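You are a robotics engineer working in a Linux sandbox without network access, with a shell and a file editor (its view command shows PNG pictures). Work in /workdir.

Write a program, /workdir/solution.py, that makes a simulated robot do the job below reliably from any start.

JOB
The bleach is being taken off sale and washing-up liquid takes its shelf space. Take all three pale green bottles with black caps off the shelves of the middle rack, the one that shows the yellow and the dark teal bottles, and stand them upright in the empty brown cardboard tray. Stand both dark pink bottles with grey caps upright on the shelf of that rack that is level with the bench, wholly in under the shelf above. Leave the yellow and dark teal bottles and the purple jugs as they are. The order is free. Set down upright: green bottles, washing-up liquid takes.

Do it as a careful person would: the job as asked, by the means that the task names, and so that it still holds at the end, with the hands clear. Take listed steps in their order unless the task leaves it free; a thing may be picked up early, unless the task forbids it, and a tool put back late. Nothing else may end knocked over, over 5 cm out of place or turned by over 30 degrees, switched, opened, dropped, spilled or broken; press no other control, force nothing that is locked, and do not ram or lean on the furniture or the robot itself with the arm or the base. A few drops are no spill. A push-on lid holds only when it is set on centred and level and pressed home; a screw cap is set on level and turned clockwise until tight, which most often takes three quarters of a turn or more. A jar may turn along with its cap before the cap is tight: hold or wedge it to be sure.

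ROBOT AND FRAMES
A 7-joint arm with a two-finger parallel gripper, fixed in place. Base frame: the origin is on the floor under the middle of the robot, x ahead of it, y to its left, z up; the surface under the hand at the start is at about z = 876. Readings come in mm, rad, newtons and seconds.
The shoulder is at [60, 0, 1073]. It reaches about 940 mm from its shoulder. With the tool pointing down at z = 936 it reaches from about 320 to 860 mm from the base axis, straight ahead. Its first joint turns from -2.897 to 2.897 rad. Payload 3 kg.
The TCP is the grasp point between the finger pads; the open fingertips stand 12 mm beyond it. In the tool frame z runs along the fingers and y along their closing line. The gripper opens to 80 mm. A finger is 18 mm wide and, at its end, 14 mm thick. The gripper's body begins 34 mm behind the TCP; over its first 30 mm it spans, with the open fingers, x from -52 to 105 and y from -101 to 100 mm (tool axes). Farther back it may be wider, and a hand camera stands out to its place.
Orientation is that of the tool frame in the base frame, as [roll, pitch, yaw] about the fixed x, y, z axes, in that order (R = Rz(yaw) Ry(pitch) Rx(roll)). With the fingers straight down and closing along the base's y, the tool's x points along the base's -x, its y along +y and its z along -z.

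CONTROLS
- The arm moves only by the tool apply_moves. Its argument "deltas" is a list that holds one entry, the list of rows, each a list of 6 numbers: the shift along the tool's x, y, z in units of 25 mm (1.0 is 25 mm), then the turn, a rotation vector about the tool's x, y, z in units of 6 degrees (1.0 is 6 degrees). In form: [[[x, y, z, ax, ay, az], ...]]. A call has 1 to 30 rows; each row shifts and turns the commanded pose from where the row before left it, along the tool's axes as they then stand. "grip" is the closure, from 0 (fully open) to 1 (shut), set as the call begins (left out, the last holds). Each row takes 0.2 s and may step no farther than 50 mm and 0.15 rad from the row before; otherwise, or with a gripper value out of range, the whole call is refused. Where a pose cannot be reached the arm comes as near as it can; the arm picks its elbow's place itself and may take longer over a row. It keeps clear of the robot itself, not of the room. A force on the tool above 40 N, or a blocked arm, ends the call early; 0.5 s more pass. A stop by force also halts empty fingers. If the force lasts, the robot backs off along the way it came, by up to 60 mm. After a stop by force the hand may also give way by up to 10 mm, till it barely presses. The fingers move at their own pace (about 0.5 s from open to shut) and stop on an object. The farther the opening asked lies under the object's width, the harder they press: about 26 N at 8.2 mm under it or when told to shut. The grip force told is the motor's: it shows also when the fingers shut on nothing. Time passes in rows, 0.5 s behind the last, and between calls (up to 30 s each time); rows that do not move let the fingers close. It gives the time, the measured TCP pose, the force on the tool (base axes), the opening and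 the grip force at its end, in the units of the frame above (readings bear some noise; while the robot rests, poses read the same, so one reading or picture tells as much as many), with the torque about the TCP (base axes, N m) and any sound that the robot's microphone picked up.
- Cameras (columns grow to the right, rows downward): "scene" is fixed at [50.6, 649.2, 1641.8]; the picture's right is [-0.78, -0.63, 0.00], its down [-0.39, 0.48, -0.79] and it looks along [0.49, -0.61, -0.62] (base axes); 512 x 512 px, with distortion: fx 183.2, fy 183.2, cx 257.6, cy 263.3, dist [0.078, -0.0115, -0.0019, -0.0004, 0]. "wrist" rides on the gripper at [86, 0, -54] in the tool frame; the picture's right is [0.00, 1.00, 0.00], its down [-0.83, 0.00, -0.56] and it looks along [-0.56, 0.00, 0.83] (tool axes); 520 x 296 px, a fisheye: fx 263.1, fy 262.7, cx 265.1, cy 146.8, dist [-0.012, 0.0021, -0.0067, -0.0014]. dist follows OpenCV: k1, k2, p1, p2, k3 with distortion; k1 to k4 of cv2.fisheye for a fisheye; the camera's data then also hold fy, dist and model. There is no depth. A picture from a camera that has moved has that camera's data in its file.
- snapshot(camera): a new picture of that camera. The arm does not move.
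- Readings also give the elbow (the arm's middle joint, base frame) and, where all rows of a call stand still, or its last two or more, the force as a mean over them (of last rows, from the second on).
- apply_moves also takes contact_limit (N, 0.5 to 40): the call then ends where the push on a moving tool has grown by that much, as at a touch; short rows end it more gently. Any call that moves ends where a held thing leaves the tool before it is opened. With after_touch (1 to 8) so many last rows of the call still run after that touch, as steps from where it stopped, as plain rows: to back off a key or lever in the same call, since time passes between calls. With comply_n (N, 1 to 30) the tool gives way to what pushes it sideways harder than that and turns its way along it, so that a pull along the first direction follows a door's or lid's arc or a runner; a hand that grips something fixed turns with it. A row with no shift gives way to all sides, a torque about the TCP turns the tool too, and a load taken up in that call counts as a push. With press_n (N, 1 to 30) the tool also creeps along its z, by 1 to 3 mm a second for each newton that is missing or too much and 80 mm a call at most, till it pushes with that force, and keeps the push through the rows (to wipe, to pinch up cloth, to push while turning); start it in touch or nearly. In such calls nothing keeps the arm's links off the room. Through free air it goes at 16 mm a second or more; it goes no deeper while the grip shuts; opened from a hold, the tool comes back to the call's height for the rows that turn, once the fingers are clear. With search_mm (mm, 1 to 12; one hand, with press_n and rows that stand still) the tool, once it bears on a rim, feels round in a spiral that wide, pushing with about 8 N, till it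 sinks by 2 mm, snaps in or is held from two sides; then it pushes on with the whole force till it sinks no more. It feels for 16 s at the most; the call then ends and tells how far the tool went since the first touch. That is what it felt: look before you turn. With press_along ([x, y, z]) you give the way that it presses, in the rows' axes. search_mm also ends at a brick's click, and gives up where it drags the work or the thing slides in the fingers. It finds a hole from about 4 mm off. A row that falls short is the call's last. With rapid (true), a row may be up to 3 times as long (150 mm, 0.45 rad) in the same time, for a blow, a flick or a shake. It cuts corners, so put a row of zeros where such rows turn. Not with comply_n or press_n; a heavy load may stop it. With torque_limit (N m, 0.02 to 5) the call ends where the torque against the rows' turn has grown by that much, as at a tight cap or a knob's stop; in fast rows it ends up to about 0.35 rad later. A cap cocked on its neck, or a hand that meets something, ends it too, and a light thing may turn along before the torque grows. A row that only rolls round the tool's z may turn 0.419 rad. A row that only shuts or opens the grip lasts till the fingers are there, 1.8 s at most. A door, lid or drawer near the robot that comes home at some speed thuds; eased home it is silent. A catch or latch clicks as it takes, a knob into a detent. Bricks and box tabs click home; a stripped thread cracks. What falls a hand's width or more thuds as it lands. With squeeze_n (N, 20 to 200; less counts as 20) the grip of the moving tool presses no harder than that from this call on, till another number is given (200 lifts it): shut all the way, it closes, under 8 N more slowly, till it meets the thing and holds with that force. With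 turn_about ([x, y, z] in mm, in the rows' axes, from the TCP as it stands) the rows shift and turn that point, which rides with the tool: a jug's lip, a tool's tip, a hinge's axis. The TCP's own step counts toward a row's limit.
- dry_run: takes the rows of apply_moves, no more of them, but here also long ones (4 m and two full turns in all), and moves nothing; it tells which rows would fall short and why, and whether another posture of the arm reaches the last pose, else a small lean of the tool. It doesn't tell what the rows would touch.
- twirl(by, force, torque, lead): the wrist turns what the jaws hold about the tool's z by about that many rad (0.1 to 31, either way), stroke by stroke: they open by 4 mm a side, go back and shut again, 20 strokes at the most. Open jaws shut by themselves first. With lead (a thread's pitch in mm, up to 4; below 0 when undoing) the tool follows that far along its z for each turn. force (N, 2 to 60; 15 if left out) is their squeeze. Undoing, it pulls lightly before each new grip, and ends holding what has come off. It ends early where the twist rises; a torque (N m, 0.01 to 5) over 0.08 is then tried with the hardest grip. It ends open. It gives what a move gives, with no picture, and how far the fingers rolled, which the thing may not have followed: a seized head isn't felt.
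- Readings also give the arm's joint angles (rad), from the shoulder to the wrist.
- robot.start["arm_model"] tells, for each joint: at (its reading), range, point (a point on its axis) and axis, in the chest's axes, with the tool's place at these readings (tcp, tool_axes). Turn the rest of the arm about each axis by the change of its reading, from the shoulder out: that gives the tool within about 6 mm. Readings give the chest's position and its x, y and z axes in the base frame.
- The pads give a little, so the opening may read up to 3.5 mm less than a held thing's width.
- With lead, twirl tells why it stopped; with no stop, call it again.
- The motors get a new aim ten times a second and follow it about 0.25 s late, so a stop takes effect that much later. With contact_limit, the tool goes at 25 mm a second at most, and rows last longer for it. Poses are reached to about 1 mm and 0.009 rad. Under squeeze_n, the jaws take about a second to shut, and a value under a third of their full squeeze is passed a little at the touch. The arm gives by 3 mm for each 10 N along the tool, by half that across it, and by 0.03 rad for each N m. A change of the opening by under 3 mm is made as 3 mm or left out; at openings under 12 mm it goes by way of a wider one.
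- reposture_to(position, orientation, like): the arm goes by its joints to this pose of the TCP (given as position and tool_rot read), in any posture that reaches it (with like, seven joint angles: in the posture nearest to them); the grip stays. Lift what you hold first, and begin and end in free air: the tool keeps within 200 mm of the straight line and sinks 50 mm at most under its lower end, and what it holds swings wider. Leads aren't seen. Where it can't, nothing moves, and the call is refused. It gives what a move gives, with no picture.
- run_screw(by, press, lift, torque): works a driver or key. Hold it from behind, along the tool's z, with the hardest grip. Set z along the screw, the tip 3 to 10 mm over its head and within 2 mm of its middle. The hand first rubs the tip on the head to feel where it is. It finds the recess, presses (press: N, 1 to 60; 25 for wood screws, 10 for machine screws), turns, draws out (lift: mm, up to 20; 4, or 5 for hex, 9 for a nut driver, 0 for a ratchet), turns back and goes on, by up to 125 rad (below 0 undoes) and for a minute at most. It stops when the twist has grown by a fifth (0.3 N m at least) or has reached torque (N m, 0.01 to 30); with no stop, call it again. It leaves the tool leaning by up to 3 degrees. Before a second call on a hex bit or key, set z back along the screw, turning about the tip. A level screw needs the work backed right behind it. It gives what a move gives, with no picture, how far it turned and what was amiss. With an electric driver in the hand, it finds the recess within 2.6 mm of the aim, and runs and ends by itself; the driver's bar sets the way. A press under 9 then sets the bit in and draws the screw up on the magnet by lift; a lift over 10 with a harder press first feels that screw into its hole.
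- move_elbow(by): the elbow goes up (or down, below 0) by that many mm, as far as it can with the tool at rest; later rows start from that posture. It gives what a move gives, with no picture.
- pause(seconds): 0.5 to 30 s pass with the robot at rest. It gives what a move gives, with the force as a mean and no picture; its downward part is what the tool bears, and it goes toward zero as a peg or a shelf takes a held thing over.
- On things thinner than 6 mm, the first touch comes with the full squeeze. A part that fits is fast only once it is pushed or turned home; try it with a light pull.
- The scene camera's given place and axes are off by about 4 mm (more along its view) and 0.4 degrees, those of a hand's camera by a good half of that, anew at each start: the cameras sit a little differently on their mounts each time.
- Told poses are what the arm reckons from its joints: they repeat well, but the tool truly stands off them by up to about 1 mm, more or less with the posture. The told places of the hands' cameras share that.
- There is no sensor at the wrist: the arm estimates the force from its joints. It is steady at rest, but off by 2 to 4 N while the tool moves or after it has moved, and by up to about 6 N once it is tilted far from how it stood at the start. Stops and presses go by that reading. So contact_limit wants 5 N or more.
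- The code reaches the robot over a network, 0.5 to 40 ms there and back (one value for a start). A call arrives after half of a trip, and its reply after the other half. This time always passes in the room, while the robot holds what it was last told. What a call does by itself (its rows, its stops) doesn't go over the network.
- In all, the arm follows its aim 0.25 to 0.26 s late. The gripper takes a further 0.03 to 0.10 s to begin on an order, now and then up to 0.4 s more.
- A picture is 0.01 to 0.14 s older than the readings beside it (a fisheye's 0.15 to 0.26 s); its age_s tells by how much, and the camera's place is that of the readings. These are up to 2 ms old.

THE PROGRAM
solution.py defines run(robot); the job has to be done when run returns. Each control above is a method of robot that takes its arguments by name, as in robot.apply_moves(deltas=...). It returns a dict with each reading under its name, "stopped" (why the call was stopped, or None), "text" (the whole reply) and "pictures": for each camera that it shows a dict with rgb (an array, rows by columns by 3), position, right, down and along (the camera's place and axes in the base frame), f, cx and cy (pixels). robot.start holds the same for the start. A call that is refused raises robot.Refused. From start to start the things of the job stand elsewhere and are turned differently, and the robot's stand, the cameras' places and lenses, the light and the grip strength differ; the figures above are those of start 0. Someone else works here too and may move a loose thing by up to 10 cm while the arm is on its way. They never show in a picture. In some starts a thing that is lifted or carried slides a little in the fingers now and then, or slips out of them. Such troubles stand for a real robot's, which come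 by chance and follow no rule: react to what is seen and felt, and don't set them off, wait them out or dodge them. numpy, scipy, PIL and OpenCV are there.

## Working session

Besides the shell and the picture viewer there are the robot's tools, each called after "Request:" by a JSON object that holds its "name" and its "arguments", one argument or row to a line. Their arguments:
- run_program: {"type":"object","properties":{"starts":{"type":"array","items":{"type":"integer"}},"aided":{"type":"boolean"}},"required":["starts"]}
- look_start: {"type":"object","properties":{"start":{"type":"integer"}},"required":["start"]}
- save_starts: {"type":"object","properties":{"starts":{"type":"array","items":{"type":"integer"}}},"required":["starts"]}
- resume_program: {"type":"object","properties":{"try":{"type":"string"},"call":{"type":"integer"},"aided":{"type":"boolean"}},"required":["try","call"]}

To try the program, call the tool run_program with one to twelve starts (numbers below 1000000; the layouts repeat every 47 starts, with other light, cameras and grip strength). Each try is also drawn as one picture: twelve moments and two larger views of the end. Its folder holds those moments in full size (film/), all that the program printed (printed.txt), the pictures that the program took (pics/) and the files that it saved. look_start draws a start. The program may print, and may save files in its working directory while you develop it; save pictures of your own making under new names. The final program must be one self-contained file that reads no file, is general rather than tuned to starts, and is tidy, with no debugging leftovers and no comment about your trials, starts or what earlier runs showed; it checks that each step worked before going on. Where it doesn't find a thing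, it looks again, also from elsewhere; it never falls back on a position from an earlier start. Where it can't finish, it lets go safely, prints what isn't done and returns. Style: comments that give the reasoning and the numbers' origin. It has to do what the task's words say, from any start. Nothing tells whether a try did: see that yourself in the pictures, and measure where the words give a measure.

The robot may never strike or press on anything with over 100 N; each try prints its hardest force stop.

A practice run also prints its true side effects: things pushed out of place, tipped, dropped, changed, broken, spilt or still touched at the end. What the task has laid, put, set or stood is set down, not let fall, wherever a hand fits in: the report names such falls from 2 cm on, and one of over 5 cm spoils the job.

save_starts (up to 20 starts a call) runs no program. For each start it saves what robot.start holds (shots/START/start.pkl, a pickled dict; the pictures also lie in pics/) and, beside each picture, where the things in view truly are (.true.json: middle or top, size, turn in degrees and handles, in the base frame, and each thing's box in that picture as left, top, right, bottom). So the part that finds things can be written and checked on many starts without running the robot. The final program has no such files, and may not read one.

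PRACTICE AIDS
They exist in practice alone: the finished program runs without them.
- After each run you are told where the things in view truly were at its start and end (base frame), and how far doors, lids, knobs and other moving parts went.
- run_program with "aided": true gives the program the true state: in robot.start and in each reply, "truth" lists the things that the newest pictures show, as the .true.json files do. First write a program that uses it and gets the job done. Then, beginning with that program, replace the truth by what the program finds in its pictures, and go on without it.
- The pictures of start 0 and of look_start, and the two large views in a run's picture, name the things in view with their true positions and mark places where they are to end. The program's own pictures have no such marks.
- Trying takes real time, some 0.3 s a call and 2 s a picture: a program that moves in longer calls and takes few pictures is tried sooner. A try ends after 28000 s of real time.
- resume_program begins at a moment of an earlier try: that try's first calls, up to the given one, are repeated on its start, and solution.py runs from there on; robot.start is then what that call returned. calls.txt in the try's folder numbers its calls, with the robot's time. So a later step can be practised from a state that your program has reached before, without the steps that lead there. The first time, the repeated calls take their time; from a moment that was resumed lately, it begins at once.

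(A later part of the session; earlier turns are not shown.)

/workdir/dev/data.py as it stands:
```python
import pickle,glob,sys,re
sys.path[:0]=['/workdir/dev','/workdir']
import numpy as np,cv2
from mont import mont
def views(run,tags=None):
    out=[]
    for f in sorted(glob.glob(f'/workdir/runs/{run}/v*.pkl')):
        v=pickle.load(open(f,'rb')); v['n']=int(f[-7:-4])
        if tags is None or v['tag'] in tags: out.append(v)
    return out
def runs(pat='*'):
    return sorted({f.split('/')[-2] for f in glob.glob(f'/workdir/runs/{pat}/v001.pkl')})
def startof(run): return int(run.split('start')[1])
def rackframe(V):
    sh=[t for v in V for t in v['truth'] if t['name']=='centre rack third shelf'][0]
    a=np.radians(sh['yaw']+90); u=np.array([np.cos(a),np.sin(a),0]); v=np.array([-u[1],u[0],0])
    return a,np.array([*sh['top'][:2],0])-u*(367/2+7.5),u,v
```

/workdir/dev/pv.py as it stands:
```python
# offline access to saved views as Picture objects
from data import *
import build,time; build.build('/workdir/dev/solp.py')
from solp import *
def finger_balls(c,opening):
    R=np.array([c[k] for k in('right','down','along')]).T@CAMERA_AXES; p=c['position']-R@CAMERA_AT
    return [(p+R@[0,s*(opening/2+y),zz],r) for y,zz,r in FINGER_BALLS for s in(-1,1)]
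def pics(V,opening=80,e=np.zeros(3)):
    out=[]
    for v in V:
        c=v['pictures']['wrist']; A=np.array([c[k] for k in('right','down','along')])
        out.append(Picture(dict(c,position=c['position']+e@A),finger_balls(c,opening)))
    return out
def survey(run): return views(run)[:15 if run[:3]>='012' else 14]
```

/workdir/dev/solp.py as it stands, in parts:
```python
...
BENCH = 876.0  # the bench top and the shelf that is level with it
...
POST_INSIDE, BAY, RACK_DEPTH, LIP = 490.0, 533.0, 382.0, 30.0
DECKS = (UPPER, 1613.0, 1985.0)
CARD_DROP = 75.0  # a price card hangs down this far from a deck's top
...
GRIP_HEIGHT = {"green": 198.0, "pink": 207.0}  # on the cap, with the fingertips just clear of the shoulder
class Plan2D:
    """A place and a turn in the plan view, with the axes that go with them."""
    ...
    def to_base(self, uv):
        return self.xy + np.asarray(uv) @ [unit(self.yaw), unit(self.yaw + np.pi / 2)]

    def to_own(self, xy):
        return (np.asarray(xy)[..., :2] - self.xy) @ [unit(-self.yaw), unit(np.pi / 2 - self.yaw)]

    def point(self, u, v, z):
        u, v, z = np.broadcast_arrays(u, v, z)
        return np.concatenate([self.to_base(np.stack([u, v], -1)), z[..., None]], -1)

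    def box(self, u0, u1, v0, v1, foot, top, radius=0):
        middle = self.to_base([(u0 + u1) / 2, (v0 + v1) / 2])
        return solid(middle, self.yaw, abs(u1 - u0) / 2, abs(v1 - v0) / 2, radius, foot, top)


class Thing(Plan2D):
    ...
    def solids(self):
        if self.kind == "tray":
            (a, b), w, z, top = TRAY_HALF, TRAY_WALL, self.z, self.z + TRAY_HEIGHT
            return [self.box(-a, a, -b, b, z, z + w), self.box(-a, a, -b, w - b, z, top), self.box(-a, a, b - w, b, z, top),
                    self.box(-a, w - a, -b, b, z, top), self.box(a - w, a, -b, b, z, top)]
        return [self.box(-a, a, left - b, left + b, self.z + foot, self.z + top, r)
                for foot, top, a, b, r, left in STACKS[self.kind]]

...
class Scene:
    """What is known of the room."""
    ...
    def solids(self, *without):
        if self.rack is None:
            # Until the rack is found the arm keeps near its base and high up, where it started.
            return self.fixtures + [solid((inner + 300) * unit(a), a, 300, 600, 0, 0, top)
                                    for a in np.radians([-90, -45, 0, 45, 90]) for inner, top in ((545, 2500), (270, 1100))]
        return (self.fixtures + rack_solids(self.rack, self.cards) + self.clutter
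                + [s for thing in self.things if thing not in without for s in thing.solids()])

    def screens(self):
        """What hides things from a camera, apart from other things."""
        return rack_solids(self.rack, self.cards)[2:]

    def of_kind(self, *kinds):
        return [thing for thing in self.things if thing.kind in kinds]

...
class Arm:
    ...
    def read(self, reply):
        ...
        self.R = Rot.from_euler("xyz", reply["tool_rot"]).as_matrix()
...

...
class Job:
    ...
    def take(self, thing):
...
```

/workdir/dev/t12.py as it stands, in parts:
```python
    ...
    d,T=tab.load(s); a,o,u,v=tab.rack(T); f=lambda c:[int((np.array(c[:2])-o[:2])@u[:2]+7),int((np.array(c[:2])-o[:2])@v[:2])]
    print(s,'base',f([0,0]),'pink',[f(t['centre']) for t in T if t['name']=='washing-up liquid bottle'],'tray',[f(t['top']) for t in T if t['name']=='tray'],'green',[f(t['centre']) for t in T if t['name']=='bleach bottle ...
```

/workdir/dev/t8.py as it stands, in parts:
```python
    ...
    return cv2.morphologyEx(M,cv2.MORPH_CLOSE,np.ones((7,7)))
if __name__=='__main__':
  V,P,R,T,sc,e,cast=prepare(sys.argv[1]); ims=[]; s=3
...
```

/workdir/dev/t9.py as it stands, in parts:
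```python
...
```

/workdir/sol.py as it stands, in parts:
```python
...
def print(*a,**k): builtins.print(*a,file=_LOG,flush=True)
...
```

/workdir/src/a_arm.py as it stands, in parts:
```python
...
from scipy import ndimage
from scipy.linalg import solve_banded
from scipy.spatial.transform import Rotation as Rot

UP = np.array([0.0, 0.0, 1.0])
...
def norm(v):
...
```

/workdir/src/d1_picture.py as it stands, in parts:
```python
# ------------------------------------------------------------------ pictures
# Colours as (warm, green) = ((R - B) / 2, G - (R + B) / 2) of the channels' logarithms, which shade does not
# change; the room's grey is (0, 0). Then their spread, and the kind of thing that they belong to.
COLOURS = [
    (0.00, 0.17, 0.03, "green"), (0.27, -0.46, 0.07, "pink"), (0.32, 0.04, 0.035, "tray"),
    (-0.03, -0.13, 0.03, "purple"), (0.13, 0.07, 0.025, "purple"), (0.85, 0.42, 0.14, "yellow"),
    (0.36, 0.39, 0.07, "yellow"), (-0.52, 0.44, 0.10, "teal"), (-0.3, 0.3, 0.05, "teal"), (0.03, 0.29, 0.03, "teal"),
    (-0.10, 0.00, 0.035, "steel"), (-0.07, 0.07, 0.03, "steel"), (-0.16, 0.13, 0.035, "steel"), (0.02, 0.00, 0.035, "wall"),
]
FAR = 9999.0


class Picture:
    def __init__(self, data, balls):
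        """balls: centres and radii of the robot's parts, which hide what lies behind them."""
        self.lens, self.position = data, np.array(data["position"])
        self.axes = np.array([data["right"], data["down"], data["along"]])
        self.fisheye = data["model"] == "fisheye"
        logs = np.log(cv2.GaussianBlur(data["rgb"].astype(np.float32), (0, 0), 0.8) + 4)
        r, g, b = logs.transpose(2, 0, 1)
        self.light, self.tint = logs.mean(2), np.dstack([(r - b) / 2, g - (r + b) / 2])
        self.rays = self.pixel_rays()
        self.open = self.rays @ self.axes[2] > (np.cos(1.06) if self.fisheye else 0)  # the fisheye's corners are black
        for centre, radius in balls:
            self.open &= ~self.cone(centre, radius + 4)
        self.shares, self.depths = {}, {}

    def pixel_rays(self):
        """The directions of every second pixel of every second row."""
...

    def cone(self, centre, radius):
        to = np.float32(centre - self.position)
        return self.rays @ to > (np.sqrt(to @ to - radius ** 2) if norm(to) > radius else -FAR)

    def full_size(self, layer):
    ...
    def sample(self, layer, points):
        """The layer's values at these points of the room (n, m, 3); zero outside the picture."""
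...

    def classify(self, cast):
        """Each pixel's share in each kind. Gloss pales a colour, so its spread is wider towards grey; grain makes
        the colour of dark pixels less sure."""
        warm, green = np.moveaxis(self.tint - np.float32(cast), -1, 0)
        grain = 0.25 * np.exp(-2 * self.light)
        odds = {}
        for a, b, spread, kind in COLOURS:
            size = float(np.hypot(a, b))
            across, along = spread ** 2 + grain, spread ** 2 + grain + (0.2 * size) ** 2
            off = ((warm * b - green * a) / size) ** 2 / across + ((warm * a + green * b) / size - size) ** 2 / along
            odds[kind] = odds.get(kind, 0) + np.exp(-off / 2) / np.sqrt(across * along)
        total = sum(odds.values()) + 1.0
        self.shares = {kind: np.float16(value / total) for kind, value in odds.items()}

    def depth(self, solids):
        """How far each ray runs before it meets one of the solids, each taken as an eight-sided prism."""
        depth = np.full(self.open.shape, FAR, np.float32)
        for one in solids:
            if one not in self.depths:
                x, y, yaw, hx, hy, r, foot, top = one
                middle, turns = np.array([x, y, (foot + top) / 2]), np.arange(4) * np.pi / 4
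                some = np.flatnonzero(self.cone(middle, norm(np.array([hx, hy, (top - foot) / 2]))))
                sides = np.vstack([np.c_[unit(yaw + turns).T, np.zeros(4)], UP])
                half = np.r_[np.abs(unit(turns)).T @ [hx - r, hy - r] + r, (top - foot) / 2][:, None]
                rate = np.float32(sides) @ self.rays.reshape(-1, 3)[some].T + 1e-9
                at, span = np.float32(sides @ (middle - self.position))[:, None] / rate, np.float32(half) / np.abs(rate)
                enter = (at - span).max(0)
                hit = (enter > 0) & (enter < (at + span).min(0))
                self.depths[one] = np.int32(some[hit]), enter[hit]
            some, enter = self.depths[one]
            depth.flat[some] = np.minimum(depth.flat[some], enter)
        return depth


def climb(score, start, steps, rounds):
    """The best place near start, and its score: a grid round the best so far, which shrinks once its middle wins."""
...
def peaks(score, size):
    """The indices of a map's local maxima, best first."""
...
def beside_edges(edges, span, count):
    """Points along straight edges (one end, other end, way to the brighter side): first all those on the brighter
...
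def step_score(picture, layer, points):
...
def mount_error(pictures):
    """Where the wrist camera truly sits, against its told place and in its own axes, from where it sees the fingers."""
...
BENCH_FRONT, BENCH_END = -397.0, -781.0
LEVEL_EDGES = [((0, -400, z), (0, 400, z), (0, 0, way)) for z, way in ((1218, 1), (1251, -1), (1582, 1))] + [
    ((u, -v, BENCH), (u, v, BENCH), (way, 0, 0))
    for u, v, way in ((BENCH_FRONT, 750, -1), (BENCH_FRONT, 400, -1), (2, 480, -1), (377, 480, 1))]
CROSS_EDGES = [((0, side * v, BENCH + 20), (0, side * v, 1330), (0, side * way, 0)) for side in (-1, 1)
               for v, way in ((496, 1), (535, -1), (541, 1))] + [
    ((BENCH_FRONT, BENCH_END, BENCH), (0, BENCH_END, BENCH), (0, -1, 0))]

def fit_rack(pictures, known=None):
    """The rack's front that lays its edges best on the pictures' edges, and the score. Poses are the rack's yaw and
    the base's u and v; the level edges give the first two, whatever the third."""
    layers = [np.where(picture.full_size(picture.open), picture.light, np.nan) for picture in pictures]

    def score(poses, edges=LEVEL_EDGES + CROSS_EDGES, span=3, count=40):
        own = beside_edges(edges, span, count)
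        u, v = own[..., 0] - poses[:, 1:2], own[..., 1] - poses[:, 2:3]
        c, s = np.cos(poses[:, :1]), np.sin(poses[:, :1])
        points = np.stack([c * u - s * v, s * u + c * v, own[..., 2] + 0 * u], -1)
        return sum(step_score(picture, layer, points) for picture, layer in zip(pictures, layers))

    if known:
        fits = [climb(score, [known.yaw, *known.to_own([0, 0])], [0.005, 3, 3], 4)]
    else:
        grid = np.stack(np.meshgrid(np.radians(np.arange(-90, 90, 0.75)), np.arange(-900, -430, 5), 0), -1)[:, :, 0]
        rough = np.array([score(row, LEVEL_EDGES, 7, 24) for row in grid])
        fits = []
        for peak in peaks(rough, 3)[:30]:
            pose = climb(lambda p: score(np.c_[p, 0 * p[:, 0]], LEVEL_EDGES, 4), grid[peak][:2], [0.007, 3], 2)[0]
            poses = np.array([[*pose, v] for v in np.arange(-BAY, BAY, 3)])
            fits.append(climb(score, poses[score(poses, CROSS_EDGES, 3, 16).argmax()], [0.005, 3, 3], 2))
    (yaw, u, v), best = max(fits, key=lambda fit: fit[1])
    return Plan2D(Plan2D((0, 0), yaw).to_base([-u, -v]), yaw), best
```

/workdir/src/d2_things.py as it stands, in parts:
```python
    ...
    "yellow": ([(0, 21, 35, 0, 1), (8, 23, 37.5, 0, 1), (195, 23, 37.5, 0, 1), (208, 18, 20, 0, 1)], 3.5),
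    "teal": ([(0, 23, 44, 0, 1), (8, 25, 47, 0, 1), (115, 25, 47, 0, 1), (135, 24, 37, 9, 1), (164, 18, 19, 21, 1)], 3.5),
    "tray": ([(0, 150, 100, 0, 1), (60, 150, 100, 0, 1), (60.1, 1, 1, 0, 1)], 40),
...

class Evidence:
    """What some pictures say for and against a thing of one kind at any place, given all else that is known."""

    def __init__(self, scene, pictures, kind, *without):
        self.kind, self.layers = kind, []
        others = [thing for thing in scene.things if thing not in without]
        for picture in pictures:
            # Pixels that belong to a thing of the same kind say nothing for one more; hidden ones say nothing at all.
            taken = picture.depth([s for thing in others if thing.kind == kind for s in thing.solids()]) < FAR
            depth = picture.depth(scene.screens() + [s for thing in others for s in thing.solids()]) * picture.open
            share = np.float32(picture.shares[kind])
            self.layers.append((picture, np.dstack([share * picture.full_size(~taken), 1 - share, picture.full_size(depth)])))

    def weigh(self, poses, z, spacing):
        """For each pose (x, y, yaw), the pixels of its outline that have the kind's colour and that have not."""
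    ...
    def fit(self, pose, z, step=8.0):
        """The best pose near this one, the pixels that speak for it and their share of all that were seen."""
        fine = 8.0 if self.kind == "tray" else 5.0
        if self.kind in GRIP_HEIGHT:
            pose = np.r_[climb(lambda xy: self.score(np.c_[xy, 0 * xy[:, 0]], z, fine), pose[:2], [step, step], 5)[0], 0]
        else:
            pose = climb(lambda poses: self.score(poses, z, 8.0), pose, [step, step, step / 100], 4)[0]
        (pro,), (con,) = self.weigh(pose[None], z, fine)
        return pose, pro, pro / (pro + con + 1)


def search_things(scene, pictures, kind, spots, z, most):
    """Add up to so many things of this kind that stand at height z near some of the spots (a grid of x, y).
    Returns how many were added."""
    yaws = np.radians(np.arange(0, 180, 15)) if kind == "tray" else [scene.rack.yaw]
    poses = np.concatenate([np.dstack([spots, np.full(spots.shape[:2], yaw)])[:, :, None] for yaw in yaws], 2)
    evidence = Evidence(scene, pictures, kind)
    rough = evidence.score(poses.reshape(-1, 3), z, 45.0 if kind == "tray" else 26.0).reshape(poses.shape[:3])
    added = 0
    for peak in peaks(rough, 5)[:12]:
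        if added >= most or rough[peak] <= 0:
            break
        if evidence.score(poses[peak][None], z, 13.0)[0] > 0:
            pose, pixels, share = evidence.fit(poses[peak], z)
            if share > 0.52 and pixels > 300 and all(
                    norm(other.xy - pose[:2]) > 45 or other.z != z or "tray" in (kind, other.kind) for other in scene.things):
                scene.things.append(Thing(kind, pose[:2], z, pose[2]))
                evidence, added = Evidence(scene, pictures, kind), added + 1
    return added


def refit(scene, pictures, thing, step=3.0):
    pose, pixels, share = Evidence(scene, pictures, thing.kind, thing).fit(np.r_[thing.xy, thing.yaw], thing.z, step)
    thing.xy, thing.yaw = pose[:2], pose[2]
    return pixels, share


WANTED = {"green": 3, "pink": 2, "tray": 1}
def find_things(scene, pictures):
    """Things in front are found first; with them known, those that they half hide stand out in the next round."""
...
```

```bash
cd /workdir; python3 - <<'E'
s=open('/workdir/src/d1_picture.py').read()
s=s.replace('''    def cone(self, centre''','''    def remount(self, shift, turn):
        """Correct the camera's place and axes by a shift and a turn, both in its own axes. The turn is about the
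        fingertips, 100 mm ahead, so that it leaves them where they were seen."""
        turn = Rot.from_rotvec(turn @ self.axes).as_matrix().T
        self.position = self.position + shift @ self.axes + 100 * (self.axes[2] - self.axes[2] @ turn)
        self.axes, self.rays, self.depths = self.axes @ turn, self.rays @ np.float32(turn), {}

    def cone(self, centre''')
s=s.replace('''        self.shares, self.depths = {}, {}
''','''        self.shares, self.depths = {}, {}
        self.clear_light = np.where(self.full_size(self.open), self.light, np.nan)
''')
a=s.index("def fit_rack")
s=s[:a]+'''def fit_rack(pictures):
    """The rack's front that lays its edges best on the pictures' edges, or None if none fits well. Poses are the
    rack's yaw and the base's u and v; the level edges give the first two, whatever the third."""
    def score(poses, edges=LEVEL_EDGES + CROSS_EDGES, span=3, count=40):
        own = beside_edges(edges, span, count)
        u, v = own[..., 0] - poses[:, 1:2], own[..., 1] - poses[:, 2:3]
        c, s = np.cos(poses[:, :1]), np.sin(poses[:, :1])
        points = np.stack([c * u - s * v, s * u + c * v, own[..., 2] + 0 * u], -1)
        return sum(step_score(picture, picture.clear_light, points) for picture in pictures)

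    grid = np.stack(np.meshgrid(np.radians(np.arange(-90, 90, 0.75)), np.arange(-900, -430, 5), 0), -1)[:, :, 0]
    rough = np.array([score(row, LEVEL_EDGES, 7, 24) for row in grid])
    fits = []
    for peak in peaks(rough, 3)[:30]:
        pose = climb(lambda p: score(np.c_[p, 0 * p[:, 0]], LEVEL_EDGES, 4), grid[peak][:2], [0.007, 3], 2)[0]
        poses = np.array([[*pose, v] for v in np.arange(-BAY, BAY, 3)])
        fits.append(climb(score, poses[score(poses, CROSS_EDGES, 3, 16).argmax()], [0.005, 3, 3], 2))
    (yaw, u, v), best = max(fits, key=lambda fit: fit[1])
    return Plan2D(Plan2D((0, 0), yaw).to_base([-u, -v]), yaw) if best > 200 else None


def refine_rack(pictures, rack):
    """The rack's front again, together with the camera's small turn on its mount. Turns count as mm at 500 mm."""
    own = beside_edges(LEVEL_EDGES + CROSS_EDGES, 2.5, 80)[0]

    def misfit(x):
        points = Plan2D(rack.xy + x[:2], rack.yaw + x[2] / 500).point(*own.T)
        turned = [points - np.cross(x[3:] @ p.axes / 500, points - p.position - 100 * p.axes[2]) for p in pictures]
        return x[3:] @ x[3:] / 2 - sum(step_score(p, p.clear_light, at[None])[0] for p, at in zip(pictures, turned))

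    x = minimize(misfit, np.zeros(6), method="Nelder-Mead",
                 options={"initial_simplex": 2 * np.eye(7, 6, -1), "xatol": 0.1, "fatol": 0.5}).x
    return Plan2D(rack.xy + x[:2], rack.yaw + x[2] / 500), x[3:] / 500
'''
s=s.replace('''            odds[kind] = odds.get(kind, 0) + np.exp(-off / 2) / np.sqrt(across * along)
        total = sum(odds.values()) + 1.0
        self.shares = {kind: np.float16(value / total) for kind, value in odds.items()}
''','''            odds[kind] = odds.get(kind, 0) + np.exp(-off / 2) / np.sqrt(across * along)
        total = sum(odds.values()) + 1.0
        for kind, value in odds.items():
            printed = kind in ("teal", "yellow", "purple")  # their print and gloss leave holes
            self.shares[kind] = np.float16(cv2.morphologyEx(value / total, cv2.MORPH_CLOSE, np.ones((7, 7) if printed else (1, 1))))
''')
s=s.replace('''    (-0.10, 0.00, 0.035, "steel"), (-0.07, 0.07, 0.03, "steel"), (-0.16, 0.13, 0.035, "steel"), (0.02, 0.00, 0.035, "wall"),''','''    (-0.10, 0.00, 0.035, "grey"), (-0.07, 0.07, 0.03, "grey"), (-0.16, 0.13, 0.035, "grey"), (0.02, 0.00, 0.035, "grey"),''')
open('/workdir/src/d1_picture.py','w').write(s)

s=open('/workdir/src/d2_things.py').read()
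s=s.replace('''class Evidence:''','''class Evidence:''').replace('''        self.kind, self.layers = kind, []
''','''        self.kind, self.layers, self.facing = kind, [], scene.rack.yaw
''')
s=s.replace('''            pose = climb(lambda poses: self.score(poses, z, 8.0), pose, [step, step, step / 100], 4)[0]
''','''            # The turn of other goods hardly shows in their outlines; they are stood facing the front, give or take.
            liking = 0 if self.kind == "tray" else 0.4 * self.weigh(pose[None], z, 8.0)[0]
            pose = climb(lambda poses: self.score(poses, z, 8.0) - liking * (poses[:, 2] - self.facing) ** 2, pose,
                         [step, step, step / 100], 4)[0]
''')
s=s.replace("def refit(scene, pictures, thing, step=3.0):","def refit(scene, pictures, thing, step=8.0):")
s+='''

def find_cards(scene, pictures):
    """The price cards, by the yellow rim that hangs below a deck's lip in most pictures that show the place."""
    cards, v = [], np.arange(-POST_INSIDE, POST_INSIDE, 4)
    for deck in DECKS[:2]:
        points = scene.rack.point(-1, v[:, None], deck - np.arange(LIP, CARD_DROP + 4, 2))
        votes = 0
        for picture in pictures:
            seen = picture.sample(picture.full_size(picture.open), points).min(1) > 0.5
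            votes = votes + seen * np.sign(picture.sample(np.float32(picture.shares["yellow"]), points).max(1) - 0.5)
        runs = ndimage.find_objects(ndimage.label(ndimage.binary_closing(votes > 0, np.ones(7)))[0])
        cards += [(v[run][0] - 3, v[run][-1] + 3, deck) for run in runs if len(v[run]) > 12]
    return cards


def find_clutter(scene, pictures):
    """Boxes round whatever else lies on the bench: the space through which no picture shows the bare, dark top."""
    rack, known = scene.rack, scene.screens() + [s for thing in scene.things for s in thing.solids()]
    u, v, z = np.meshgrid(np.arange(BENCH_FRONT + 20, -5, 10), np.arange(-600, 601, 10), BENCH + np.arange(14, 320, 10), indexing="ij")
    points = rack.point(u, v, z).reshape(-1, z.shape[2], 3)
    free = busy = False
    for picture in pictures:
        top = picture.sample(picture.light, points[:, :1])
        if (top > 1).sum() > 200:
            bare = np.float32(picture.shares["grey"]) * (picture.light < np.median(top[top > 1]) + 0.3)
            depth = picture.full_size(picture.depth(known) * picture.open)
            seen = picture.sample(np.dstack([cv2.erode(bare, np.ones((5, 5))), bare, depth]), points)
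            free = free | (seen[..., 0] > 0.5) & (seen[..., 2] > norm(points - picture.position))
            busy = busy | (seen[..., 1] < 0.5) & (seen[..., 2] > FAR - 1)
    height = 10 * np.cumprod(busy & ~free, 1).sum(1).reshape(u.shape[:2])
    patches = ndimage.label(ndimage.binary_opening(height > 0, np.ones((4, 4))))[0]
    clutter = []
    for n, part in enumerate(ndimage.find_objects(patches)):
        own = height[patches == n + 1]  # seen from above, a low thing's middle looks higher than it is
        top = 320 if own.max() > 130 else max(np.median(own), 40)
        clutter.append(rack.box(u[part].min() - 5, u[part].max() + 5, v[part].min() - 5, v[part].max() + 5, BENCH, BENCH + top))
    # Clear things do not show this way, so the back of the bench beside the rack is kept out of as far as can be.
    for side in (-1, 1):
        places = [rack.to_own(thing.xy) for thing in scene.of_kind("pink")]
        edge = max([610] + [side * v + 55 for u, v in places if u > -230])
        clutter.append(rack.box(-170, 0, side * edge, side * 1200, BENCH, BENCH + 300))
    return clutter
'''
open('/workdir/src/d2_things.py','w').write(s)
s=open('/workdir/src/a_arm.py').read()
s=s.replace("from scipy.linalg import solve_banded\n","from scipy.linalg import solve_banded\nfrom scipy.optimize import minimize\n")
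open('/workdir/src/a_arm.py','w').write(s)
E
cat > dev/t7.py <<'E'
from pv import *
GOODS=[('purple',71.5,-167,876,-8),('teal',77.5,183,876,-6),('yellow',50,386,876,4),('yellow',263,192,876,0),('yellow',275,375,876,0),
('purple',52.5,-348,1250,-8),('purple',259,-350,1250,-4),('purple',266,-142,1250,0),('yellow',56,102,1250,2),('teal',46.5,239,1250,-3),('teal',56,369,1250,-4),('teal',255,100,1250,0),('teal',255,250,1250,0),('teal',245,410,1250,0)]
NAMES={'bleach bottle':'green','washing-up liquid bottle':'pink','tray':'tray'}
def truths(V):
    a,o,u,v=rackframe(V); R=Plan2D(o[:2],a); T=[Thing(k,R.to_base([x+7.5,y]),z,a+np.radians(w)) for k,x,y,z,w in GOODS]
    for vv in V:
        for t in vv['truth']:
            if t['name'] in NAMES:
                c=t.get('centre') or t['top']; th=Thing(NAMES[t['name']],c[:2],1250. if c[2]>1250 else 876.,np.radians(t['yaw']))
                if not any(x.kind==th.kind and x.z==th.z and norm(x.xy-th.xy)<20 for x in T): T.append(th)
    return R,T
def prepare(run):
    V=survey(run); n=len(V)-7; P=pics(V); e=mount_error(P[:n]); R,T=truths(V)
    for p in P: p.remount(e,np.zeros(3))
    sc=Scene(np.zeros(3)); sc.rack,turn=refine_rack(P,R)
    cast=np.median([np.median(p.tint[::4,::4],(0,1)) for p in P],0)
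    for p in P: p.remount(np.zeros(3),turn); p.classify(cast)
    sc.cards=find_cards(sc,P)
    return V,P,R,T,sc,(e,turn),cast
if __name__=='__main__':
  E={}
  for run in runs(sys.argv[1]):
    V,P,R,T,sc,e,cast=prepare(run); t=time.time(); find_things(sc,P); t=time.time()-t; msg=''
    C=find_clutter(sc,P)[:-2]; msg+=str([(int(a),int(b)) for a,b,_ in sc.cards])+str([np.r_[R.to_own(c[:2]),c[3:5],c[7]-876].round().astype(int).tolist() for c in C])
    for th in sc.things:
        px,sh=refit(sc,P,th,1)
        m=[x for x in T if x.kind==th.kind and x.z==th.z and norm(x.xy-th.xy)<35]
        if not m: msg+=f' GHOST {th.kind} {R.to_own(th.xy).round()} {th.z} {px:.0f} {sh:.2f}'; continue
        T.remove(m[0]); d=R.to_own(th.xy)-R.to_own(m[0].xy); dy=0 if th.kind in GRIP_HEIGHT else (np.degrees(th.yaw-m[0].yaw)+90)%180-90
        E.setdefault((th.kind,)+(() if th.kind in WANTED else (th.z,*(R.to_own(m[0].xy)+.01).round())),[]).append([*d,dy,px,sh])
        if th.kind in WANTED and norm(d)>6: msg+=f' {th.kind} {R.to_own(th.xy).round()} {d.round(1)} {sh:.2f}'
    print(run,round(t,1),msg.replace(', ',','),[('MISSED',x.kind,*R.to_own(x.xy).round().tolist(),x.z) for x in T] or '',flush=True)
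  np.set_printoptions(suppress=True)
  for k,v in sorted(E.items()): v=np.array(v); print(' '.join(str(x) for x in k),len(v),v.mean(0).round(2),v.std(0)[:3].round(1),'min',v.min(0)[3:].round(2))
E
export OMP_NUM_THREADS=1; timeout 570 python3 dev/t7.py '012*'
```

```text
012_start11 14.3 [(-473,-367),(315,429)][[-80,-225,45,60,50]] [('MISSED', 'teal', 262.0, 100.0, 1250), ('MISSED', 'teal', 262.0, 250.0, 1250)]
012_start12 15.0 [(-477,-367),(315,429)][[-78,-223,45,50,50]] tray [-171.   13.] [8.3 5.5] 0.96 [('MISSED', 'teal', 262.0, 250.0, 1250)]
012_start15 14.3 [(-477,-367),(315,429),(-385,-263)][[-85,-219,50,55,50]] GHOST teal [374. 163.] 1250.0 945 0.56 [('MISSED', 'teal', 262.0, 100.0, 1250), ('MISSED', 'teal', 263.0, 250.0, 1250), ('MISSED', 'teal', 253.0, 410.0, 1250)]
012_start16 15.7 [(-473,-363),(315,433),(159,273)][[-83,-225,40,50,50]] GHOST purple [ 234. -329.] 1250.0 7455 0.94 [('MISSED', 'purple', 266.0, -350.0, 1250)]
012_start17 14.1 [(-477,-363),(319,429),(-321,-263),(179,273)][[-84,-225,50,60,40]] GHOST purple [ 236. -135.] 1250.0 12284 0.83 [('MISSED', 'purple', 274.0, -142.0, 1250), ('MISSED', 'teal', 262.0, 100.0, 1250), ('MISSED', 'teal', 262.0, 250.0, 1250), ('MISSED', 'teal', 253.0, 410.0, 1250)]
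012_start19 14.4 [(-477,-363),(315,429),(-381,-323)][[-83,-224,50,60,50]] tray [-200.   97.] [6.8 4.4] 0.97 [('MISSED', 'teal', 262.0, 100.0, 1250), ('MISSED', 'teal', 263.0, 250.0, 1250), ('MISSED', 'teal', 253.0, 410.0, 1250)]
012_start2 14.6 [(-477,-367),(315,437),(151,281)][[-84,-228,50,55,50]] [('MISSED', 'teal', 262.0, 100.0, 1250), ('MISSED', 'teal', 263.0, 250.0, 1250)]
012_start21 15.9 [(-473,-367),(315,433),(151,273)][[-86,-217,50,55,50]] GHOST purple [ 232. -328.] 1250.0 9737 0.95 pink [-286.  456.] [-6.   3.2] 0.93 [('MISSED', 'purple', 266.0, -350.0, 1250)]
012_start23 15.8 [(-473,-367),(315,433)][[-79,-214,45,60,320]] GHOST purple [ 152. -249.] 1250.0 12339 0.61 GHOST purple [ 125. -368.] 1250.0 3306 0.70 [('MISSED', 'purple', 266.0, -350.0, 1250), ('MISSED', 'teal', 262.0, 100.0, 1250), ('MISSED', 'teal', 262.0, 250.0, 1250)]
012_start27 13.6 [(-477,-363),(315,433),(-381,-263)][[-83,-223,50,60,40]] [('MISSED', 'teal', 262.0, 100.0, 1250), ('MISSED', 'teal', 263.0, 250.0, 1250)]
012_start36 15.2 [(-473,-367),(315,429),(155,269)][[-354,-560,30,25,320],[-79,-225,45,50,50]] [('MISSED', 'teal', 263.0, 100.0, 1250), ('MISSED', 'teal', 263.0, 250.0, 1250)]
012_start8 18.7 [(-477,-367),(311,433),(155,273)][[-79,-228,45,55,50]] GHOST purple [ 139. -355.] 1250.0 1401 0.61 [('MISSED', 'teal', 262.0, 100.0, 1250), ('MISSED', 'teal', 262.0, 250.0, 1250)]
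green 36 [  -0.54   -0.57    0.   7651.28    0.83] [1.6 1.2 0. ] min [2112.94    0.65]
pink 24 [  -2.21    0.4     0.   5581.62    0.95] [1.9 1.9 0. ] min [1605.98    0.9 ]
purple 876.0 79.0 -167.0 12 [   -3.98    -0.07     4.58 39410.66     0.97] [1.6 1.4 1.2] min [37443.06     0.97]
purple 1250.0 60.0 -348.0 12 [   -8.52     0.08     1.64 24706.42     0.93] [4.6 2.  3.1] min [15446.34     0.85]
purple 1250.0 267.0 -350.0 9 [ -12.73    4.21   -1.57 6821.19    0.94] [3.9 3.  2.1] min [4598.99    0.91]
purple 1250.0 274.0 -142.0 11 [   -5.72    -3.69    -1.66 17752.27     0.94] [7.5 1.8 2.2] min [11652.52     0.9 ]
teal 876.0 85.0 183.0 12 [   -1.31     1.54    -3.24 14862.82     0.74] [1.  1.9 2.8] min [11600.02     0.71]
teal 1250.0 54.0 239.0 12 [   -1.23     0.24    -3.56 12254.69     0.65] [1.5 1.4 4.2] min [8695.36    0.62]
teal 1250.0 64.0 369.0 12 [  -0.46    0.69   -3.42 9066.36    0.72] [1.4 2.3 4.1] min [7013.31    0.64]
teal 1250.0 253.0 410.0 9 [ -2.73   2.76  -2.12 851.39   0.65] [7.2 7.1 7.1] min [300.15   0.58]
teal 1250.0 263.0 100.0 3 [  12.46  -19.4    -1.32 4337.74    0.55] [5.3 3.4 9.7] min [2786.11    0.54]
teal 1250.0 263.0 250.0 2 [  31.53    2.21  -21.53 2455.59    0.57] [2.4 2.3 2. ] min [2233.13    0.57]
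tray 12 [    2.45     1.46    -0.04 38900.76     0.98] [2.7 2.2 0.6] min [26393.42     0.96]
yellow 876.0 58.0 386.0 12 [   -2.2      0.15    -2.84 15748.49     0.89] [1.3 0.8 1.7] min [10927.04     0.87]
yellow 876.0 271.0 192.0 12 [    2.27     2.82    -8.2  10690.29     0.85] [4.7 1.2 5. ] min [6236.94    0.78]
yellow 876.0 283.0 375.0 12 [   0.13    2.46   -7.82 7655.32    0.89] [2.3 1.7 3.2] min [6831.85    0.86]
yellow 1250.0 64.0 102.0 12 [   -1.91     0.22    -3.51 25127.79     0.86] [2.  1.2 2.6] min [20918.39     0.81]
```

```bash
cd /workdir; export OMP_NUM_THREADS=1; timeout 570 python3 dev/t9.py 012_start23:purple:6,12,13,14 012_start17:teal:5,12,13,14
```

```text
(no output)
```

View /workdir/pics/t.png

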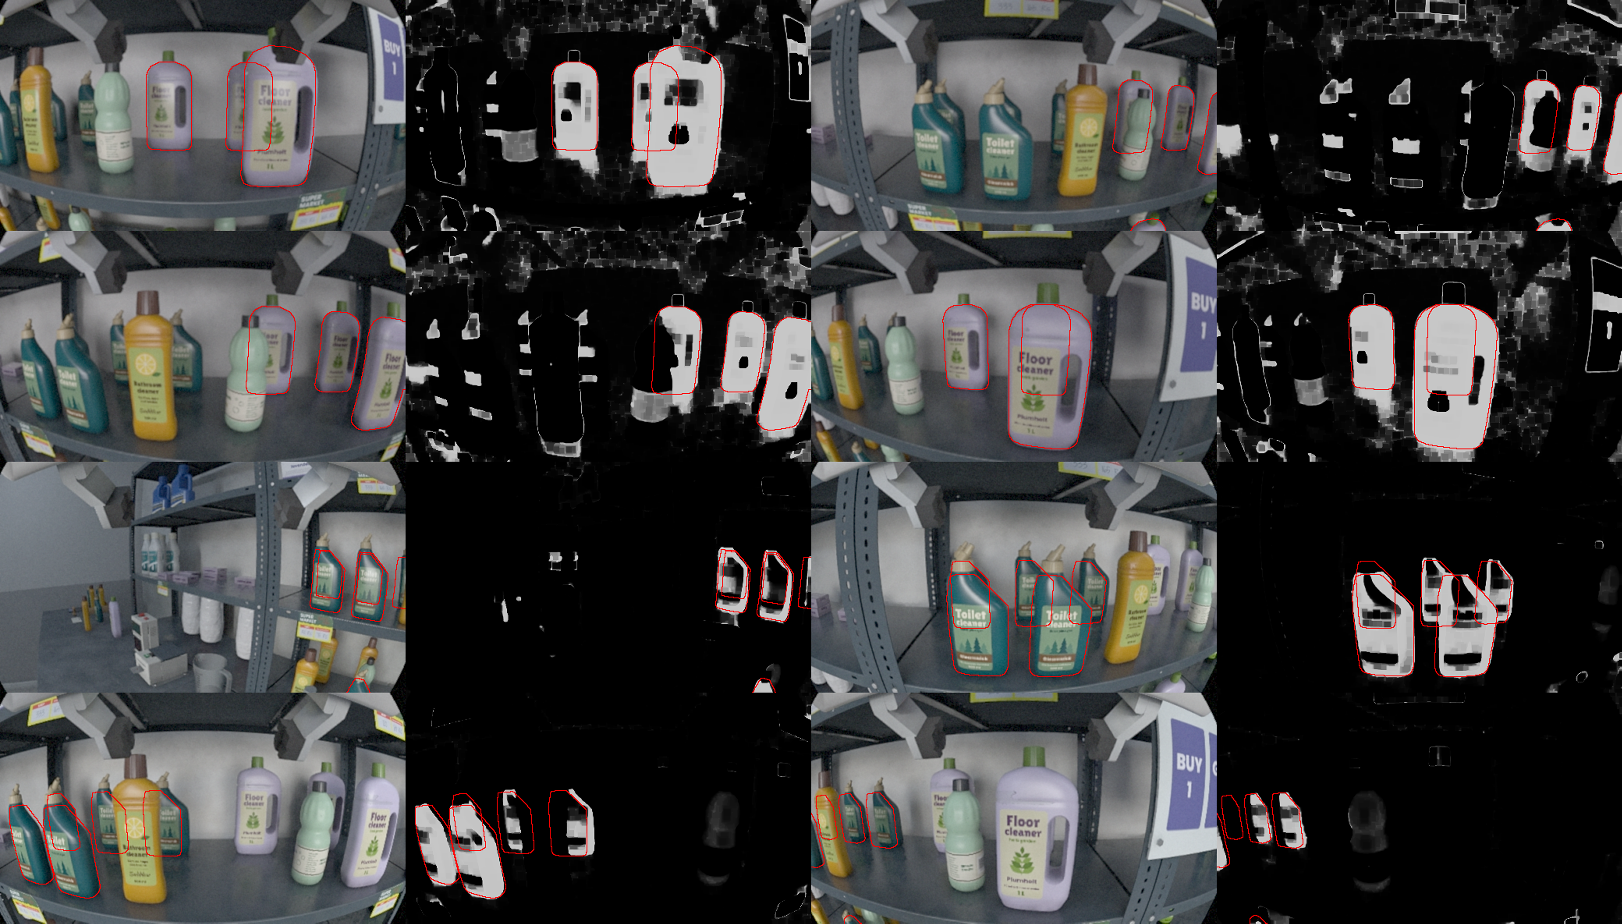

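```bash
cd /workdir; cat > dev/t13.py <<'E'
from t7 import *
S={}
for run in runs('01*')[::2]:
    V,P,R,T,sc,e,cast=prepare(run); mid=np.median([np.median(p.light) for p in P]); print(round(float(mid),2),end=' ')
    for p in P:
        D=np.array([p.depth(t.solids()) for t in T]+[p.depth(sc.screens())]); own=D.argmin(0); own[(D.min(0)>=FAR)|~p.open]=-1
        F=np.dstack([p.tint-cast,p.light-mid])[::2,::2]
        for i,t in enumerate(T):
            if t.kind in('green','purple','teal'):
                h=p.position[2]+p.rays[...,2]*D[i]-t.z
                m=ndimage.binary_erosion(own==i,iterations=2)&((h>90)&(h<165) if t.kind=='green' else (h>170)&(h<200) if t.kind=='purple' else (h>5)&(h<150))
                S.setdefault((t.kind,'deep' if R.to_own(t.xy)[0]>200 else 'front'),[]).append(F[m])
                mir=Thing(t.kind,t.xy,t.z-60,t.yaw).solids()[0]; mir=mir[:7]+(t.z-10,); m=(p.depth([mir])<FAR)&(own==-1)&(p.position[2]>t.z)
                S.setdefault((t.kind,'refl'),[]).append(F[m&~ndimage.binary_dilation(own>=0,iterations=2)])
print()
for k,v in sorted(S.items()):
    v=np.vstack(v); print(k,len(v),np.percentile(v,[3,15,50,85,97],axis=0).T.round(2).tolist())
E
export OMP_NUM_THREADS=1; timeout 570 python3 dev/t13.py
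```

```text
4.17 3.86 4.03 4.03 4.05 3.95 4.06 4.2 3.97 3.9 4.18 4.12 
('green', 'deep') 12773 [[-0.01, -0.0, 0.01, 0.03, 0.04], [0.13, 0.15, 0.17, 0.18, 0.19], [-0.05, 0.2, 0.51, 0.86, 1.06]]
('green', 'front') 33888 [[-0.01, -0.0, 0.01, 0.01, 0.03], [0.13, 0.15, 0.17, 0.18, 0.19], [0.07, 0.45, 0.72, 0.9, 1.01]]
('green', 'refl') 15773 [[-0.09, -0.07, -0.04, -0.0, 0.03], [-0.02, 0.0, 0.03, 0.07, 0.11], [-0.69, -0.48, -0.29, -0.07, 0.52]]
('purple', 'deep') 9875 [[-0.06, -0.04, -0.03, -0.01, 0.01], [-0.14, -0.13, -0.11, -0.08, -0.06], [0.1, 0.3, 0.58, 0.83, 1.0]]
('purple', 'front') 37844 [[-0.05, -0.04, -0.03, -0.02, -0.01], [-0.14, -0.13, -0.11, -0.1, -0.08], [0.33, 0.72, 0.91, 1.04, 1.12]]
('purple', 'refl') 25141 [[-0.11, -0.09, -0.05, 0.01, 0.04], [-0.09, -0.05, -0.02, 0.0, 0.03], [-0.56, -0.36, -0.18, 0.61, 1.09]]
('teal', 'deep') 21488 [[-0.47, -0.21, 0.01, 0.08, 0.23], [-0.01, 0.03, 0.16, 0.28, 0.42], [-1.18, -0.64, -0.13, 0.28, 0.61]]
('teal', 'front') 147544 [[-0.73, -0.57, -0.16, 0.07, 0.22], [0.02, 0.11, 0.27, 0.49, 0.64], [-1.13, -0.68, -0.06, 0.54, 0.92]]
('teal', 'refl') 21807 [[-0.18, -0.14, -0.08, 0.01, 0.05], [-0.02, -0.01, 0.02, 0.07, 0.11], [-0.84, -0.61, -0.37, 0.93, 1.24]]
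```

```bash
cd /workdir; python3 - <<'E'
s=open('/workdir/src/d1_picture.py').read()
a=s.index("    def classify"); b=s.index("    def depth")
s=s[:a]+'''    def classify(self, cast, usual):
        """Each pixel's share in each kind, given the camera's colour cast and usual brightness. Gloss pales a colour,
        so its spread is wider towards grey; grain makes the colour of dark pixels less sure."""
        warm, green = np.moveaxis(self.tint - np.float32(cast), -1, 0)
        grain = 0.25 * np.exp(-2 * self.light)
        odds = {}
        for a, b, spread, darkest, kind in COLOURS:
            size = float(np.hypot(a, b))
            across, along = spread ** 2 + grain, spread ** 2 + grain + (0.2 * size) ** 2
            off = ((warm * b - green * a) / size) ** 2 / across + ((warm * a + green * b) / size - size) ** 2 / along
            odds[kind] = odds.get(kind, 0) + np.exp(-off / 2) / np.sqrt(across * along) * (self.light > usual + darkest)
        total = sum(odds.values()) + 1.0
        self.shares = {kind: np.float16(value / total) for kind, value in odds.items()}

'''+s[b:]
a=s.index("# Colours as"); b=s.index("FAR = ")
s=s[:a]+'''# Colours as (warm, green) = ((R - B) / 2, G - (R + B) / 2) of the channels' logarithms, which shade does not
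# change; the room's grey is (0, 0). Then their spread, how much darker than usual they can be (the pale bottles'
# mirror images in the shelves are darker), and whose they are. Bodies come first, then labels.
COLOURS = [
    (0.00, 0.17, 0.03, -0.8, "green"), (0.27, -0.46, 0.07, -1.6, "pink"), (0.32, 0.04, 0.035, -1.6, "tray"),
    (-0.03, -0.12, 0.03, -0.05, "purple"), (0.13, 0.07, 0.025, -0.05, "purple"),
    (0.85, 0.42, 0.14, -1.6, "yellow"), (0.36, 0.39, 0.07, -1.6, "yellow"),
    (-0.52, 0.44, 0.10, -1.6, "teal"), (-0.30, 0.30, 0.05, -1.6, "teal"), (0.03, 0.29, 0.03, -1.6, "teal"),
    (0.02, 0.00, 0.035, -9, "grey"), (-0.10, 0.00, 0.035, -9, "grey"), (-0.07, 0.07, 0.03, -9, "grey"),
    (-0.16, 0.13, 0.035, -9, "grey"),
]
'''+s[b:]
open('/workdir/src/d1_picture.py','w').write(s)
s=open('/workdir/src/d2_things.py').read()
s=s.replace("(8, 25, 47, 0, 1), (115, 25, 47, 0, 1), (135, 24, 37, 9, 1), (164, 18, 19, 21, 1)]","(10, 25, 47, 0, 0.4), (115, 25, 47, 0, 0.4), (135, 24, 37, 9, 0.4), (164, 18, 19, 21, 0.4)]")
s=s.replace("share > 0.52","share > 0.6")
s=s.replace("top = 320 if own.max() > 130 else max(np.median(own), 40)","top = 320 if np.median(own) > 80 else max(np.median(own), 40)")
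open('/workdir/src/d2_things.py','w').write(s)
s=open('/workdir/dev/t7.py').read()
s=s.replace("p.classify(cast)","p.classify(cast,mid)").replace("    for p in P: p.remount(np.zeros(3),turn)","    mid=np.median([np.median(p.light) for p in P])\n    for p in P: p.remount(np.zeros(3),turn)").replace("(e,turn),cast","(e,turn),(cast,mid)")
s=s.replace("msg+=str([(int(a),int(b)) for a,b,_ in sc.cards])+str([np.r_[R.to_own(c[:2]),c[3:5],c[7]-876].round().astype(int).tolist() for c in C])","msg+=f'{len(sc.cards)} '+str([int(c[7]-876) for c in C])")
s=s.replace("('teal',255,100,1250,0),('teal',255,250,1250,0)","('teal',265,82,1250,0),('teal',280,250,1250,0)")
open('/workdir/dev/t7.py','w').write(s)
E
export OMP_NUM_THREADS=1; (timeout 570 python3 dev/t7.py '01[01]*' > /tmp/a.txt &  timeout 570 python3 dev/t7.py '012*'; wait; head -11 /tmp/a.txt)
```

```text
012_start11 14.6 2 [50] [('MISSED', 'teal', 288.0, 250.0, 1250)]
012_start12 14.8 2 [50] tray [-171.   12.] [8.3 5.3] 0.97 [('MISSED', 'teal', 288.0, 250.0, 1250)]
012_start15 14.4 3 [50] [('MISSED', 'teal', 253.0, 410.0, 1250)]
012_start16 15.1 3 [50] 
012_start17 16.4 4 [40] [('MISSED', 'teal', 288.0, 250.0, 1250), ('MISSED', 'teal', 253.0, 410.0, 1250), ('MISSED', 'green', 180.0, -179.0, 876.0)]
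012_start19 14.8 3 [50] tray [-200.   96.] [7.2 3.8] 0.98 [('MISSED', 'teal', 288.0, 250.0, 1250), ('MISSED', 'teal', 253.0, 410.0, 1250)]
012_start2 15.8 3 [50] [('MISSED', 'teal', 253.0, 410.0, 1250)]
012_start21 14.9 3 [50] pink [-286.  456.] [-6.   3.2] 0.93 [('MISSED', 'teal', 253.0, 410.0, 1250)]
012_start23 14.1 2 [50] pink [-231.  415.] [-6.5 -1.7] 0.93 
012_start27 15.3 3 [40] [('MISSED', 'teal', 287.0, 250.0, 1250)]
012_start36 15.7 3 [320,50] 
012_start8 15.1 3 [50] [('MISSED', 'teal', 288.0, 250.0, 1250)]
green 35 [  -0.72   -0.47    0.   7796.69    0.83] [1.7 1.3 0. ] min [2756.22    0.69]
pink 24 [  -2.02    0.13    0.   5601.06    0.95] [2.3 2.3 0. ] min [1617.82    0.9 ]
purple 876.0 79.0 -167.0 12 [   -3.51     0.42     2.92 34515.7      0.92] [1.5 2.4 2.8] min [33095.21     0.91]
purple 1250.0 60.0 -348.0 12 [   -3.43    -0.24     1.38 24250.77     0.88] [1.3 2.2 3.3] min [20435.32     0.86]
purple 1250.0 267.0 -350.0 12 [   1.92   -4.5     2.03 5155.27    0.82] [9.  7.4 4.6] min [2850.94    0.79]
purple 1250.0 274.0 -142.0 12 [    2.72    -4.02     0.15 14308.62     0.88] [5.3 1.4 3.2] min [9880.29    0.84]
teal 876.0 85.0 183.0 12 [   -1.47     0.31    -0.69 13008.68     0.81] [1.4 1.6 1.9] min [10116.08     0.8 ]
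teal 1250.0 54.0 239.0 12 [   -1.78    -0.83    -0.89 11324.17     0.76] [1.9 1.6 3. ] min [9052.96    0.73]
teal 1250.0 64.0 369.0 12 [  -0.96   -0.28   -0.13 7794.17    0.79] [1.4 2.3 3.5] min [5956.59    0.74]
teal 1250.0 253.0 410.0 7 [ -2.06   3.67  -0.2  778.8    0.71] [7.1 2.9 6.2] min [483.46   0.67]
teal 1250.0 273.0 82.0 12 [   4.06   -1.53   -3.66 3234.8     0.67] [2.5 3.6 5.7] min [2229.68    0.64]
teal 1250.0 288.0 250.0 6 [   4.78   -0.56  -10.55 2217.4     0.64] [3.6 4.2 3.7] min [1857.29    0.61]
tray 12 [    2.63     1.27    -0.08 38983.63     0.99] [2.7 2.1 0.7] min [26437.04     0.97]
yellow 876.0 58.0 386.0 12 [   -2.68     0.22    -2.5  15228.33     0.86] [1.3 1.  2.9] min [10553.58     0.83]
yellow 876.0 271.0 192.0 12 [    0.69     1.85    -8.38 10400.59     0.82] [2.7 1.5 3. ] min [6018.5     0.74]
yellow 876.0 283.0 375.0 12 [   0.12    2.19   -6.09 7501.42    0.86] [2.1 1.8 3.4] min [6725.76    0.84]
yellow 1250.0 64.0 102.0 12 [   -2.48    -0.11    -2.44 24379.3      0.83] [3.2 1.3 2.9] min [20112.8      0.78]
010_start3 13.2 2 [50] [('MISSED', 'teal', 288.0, 250.0, 1250), ('MISSED', 'teal', 253.0, 410.0, 1250)]
010_start7 14.4 2 [50] [('MISSED', 'teal', 253.0, 410.0, 1250)]
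010_start9 13.2 3 [50] tray [-134.  -29.] [ 7.3 -1.2] 0.98 [('MISSED', 'teal', 272.0, 82.0, 1250), ('MISSED', 'teal', 253.0, 410.0, 1250)]
011_start0 14.0 2 [50] 
011_start1 14.3 4 [40] GHOST teal [217. 404.] 1250.0 509 0.68 [('MISSED', 'teal', 253.0, 410.0, 1250)]
011_start10 14.9 2 [50] [('MISSED', 'teal', 288.0, 250.0, 1250)]
011_start13 15.0 4 [45,40] [('MISSED', 'pink', -353.0, 226.0, 876.0)]
011_start14 13.3 2 [50] [('MISSED', 'teal', 288.0, 250.0, 1250), ('MISSED', 'teal', 253.0, 410.0, 1250)]
011_start4 11.8 2 [60] tray [-179.  -30.] [7.8 0.3] 0.96 [('MISSED', 'teal', 273.0, 82.0, 1250), ('MISSED', 'teal', 253.0, 410.0, 1250)]
011_start5 10.6 2 [50] [('MISSED', 'teal', 273.0, 82.0, 1250), ('MISSED', 'teal', 288.0, 250.0, 1250), ('MISSED', 'teal', 253.0, 410.0, 1250)]
011_start6 13.7 4 [50] [('MISSED', 'teal', 253.0, 410.0, 1250)]
```

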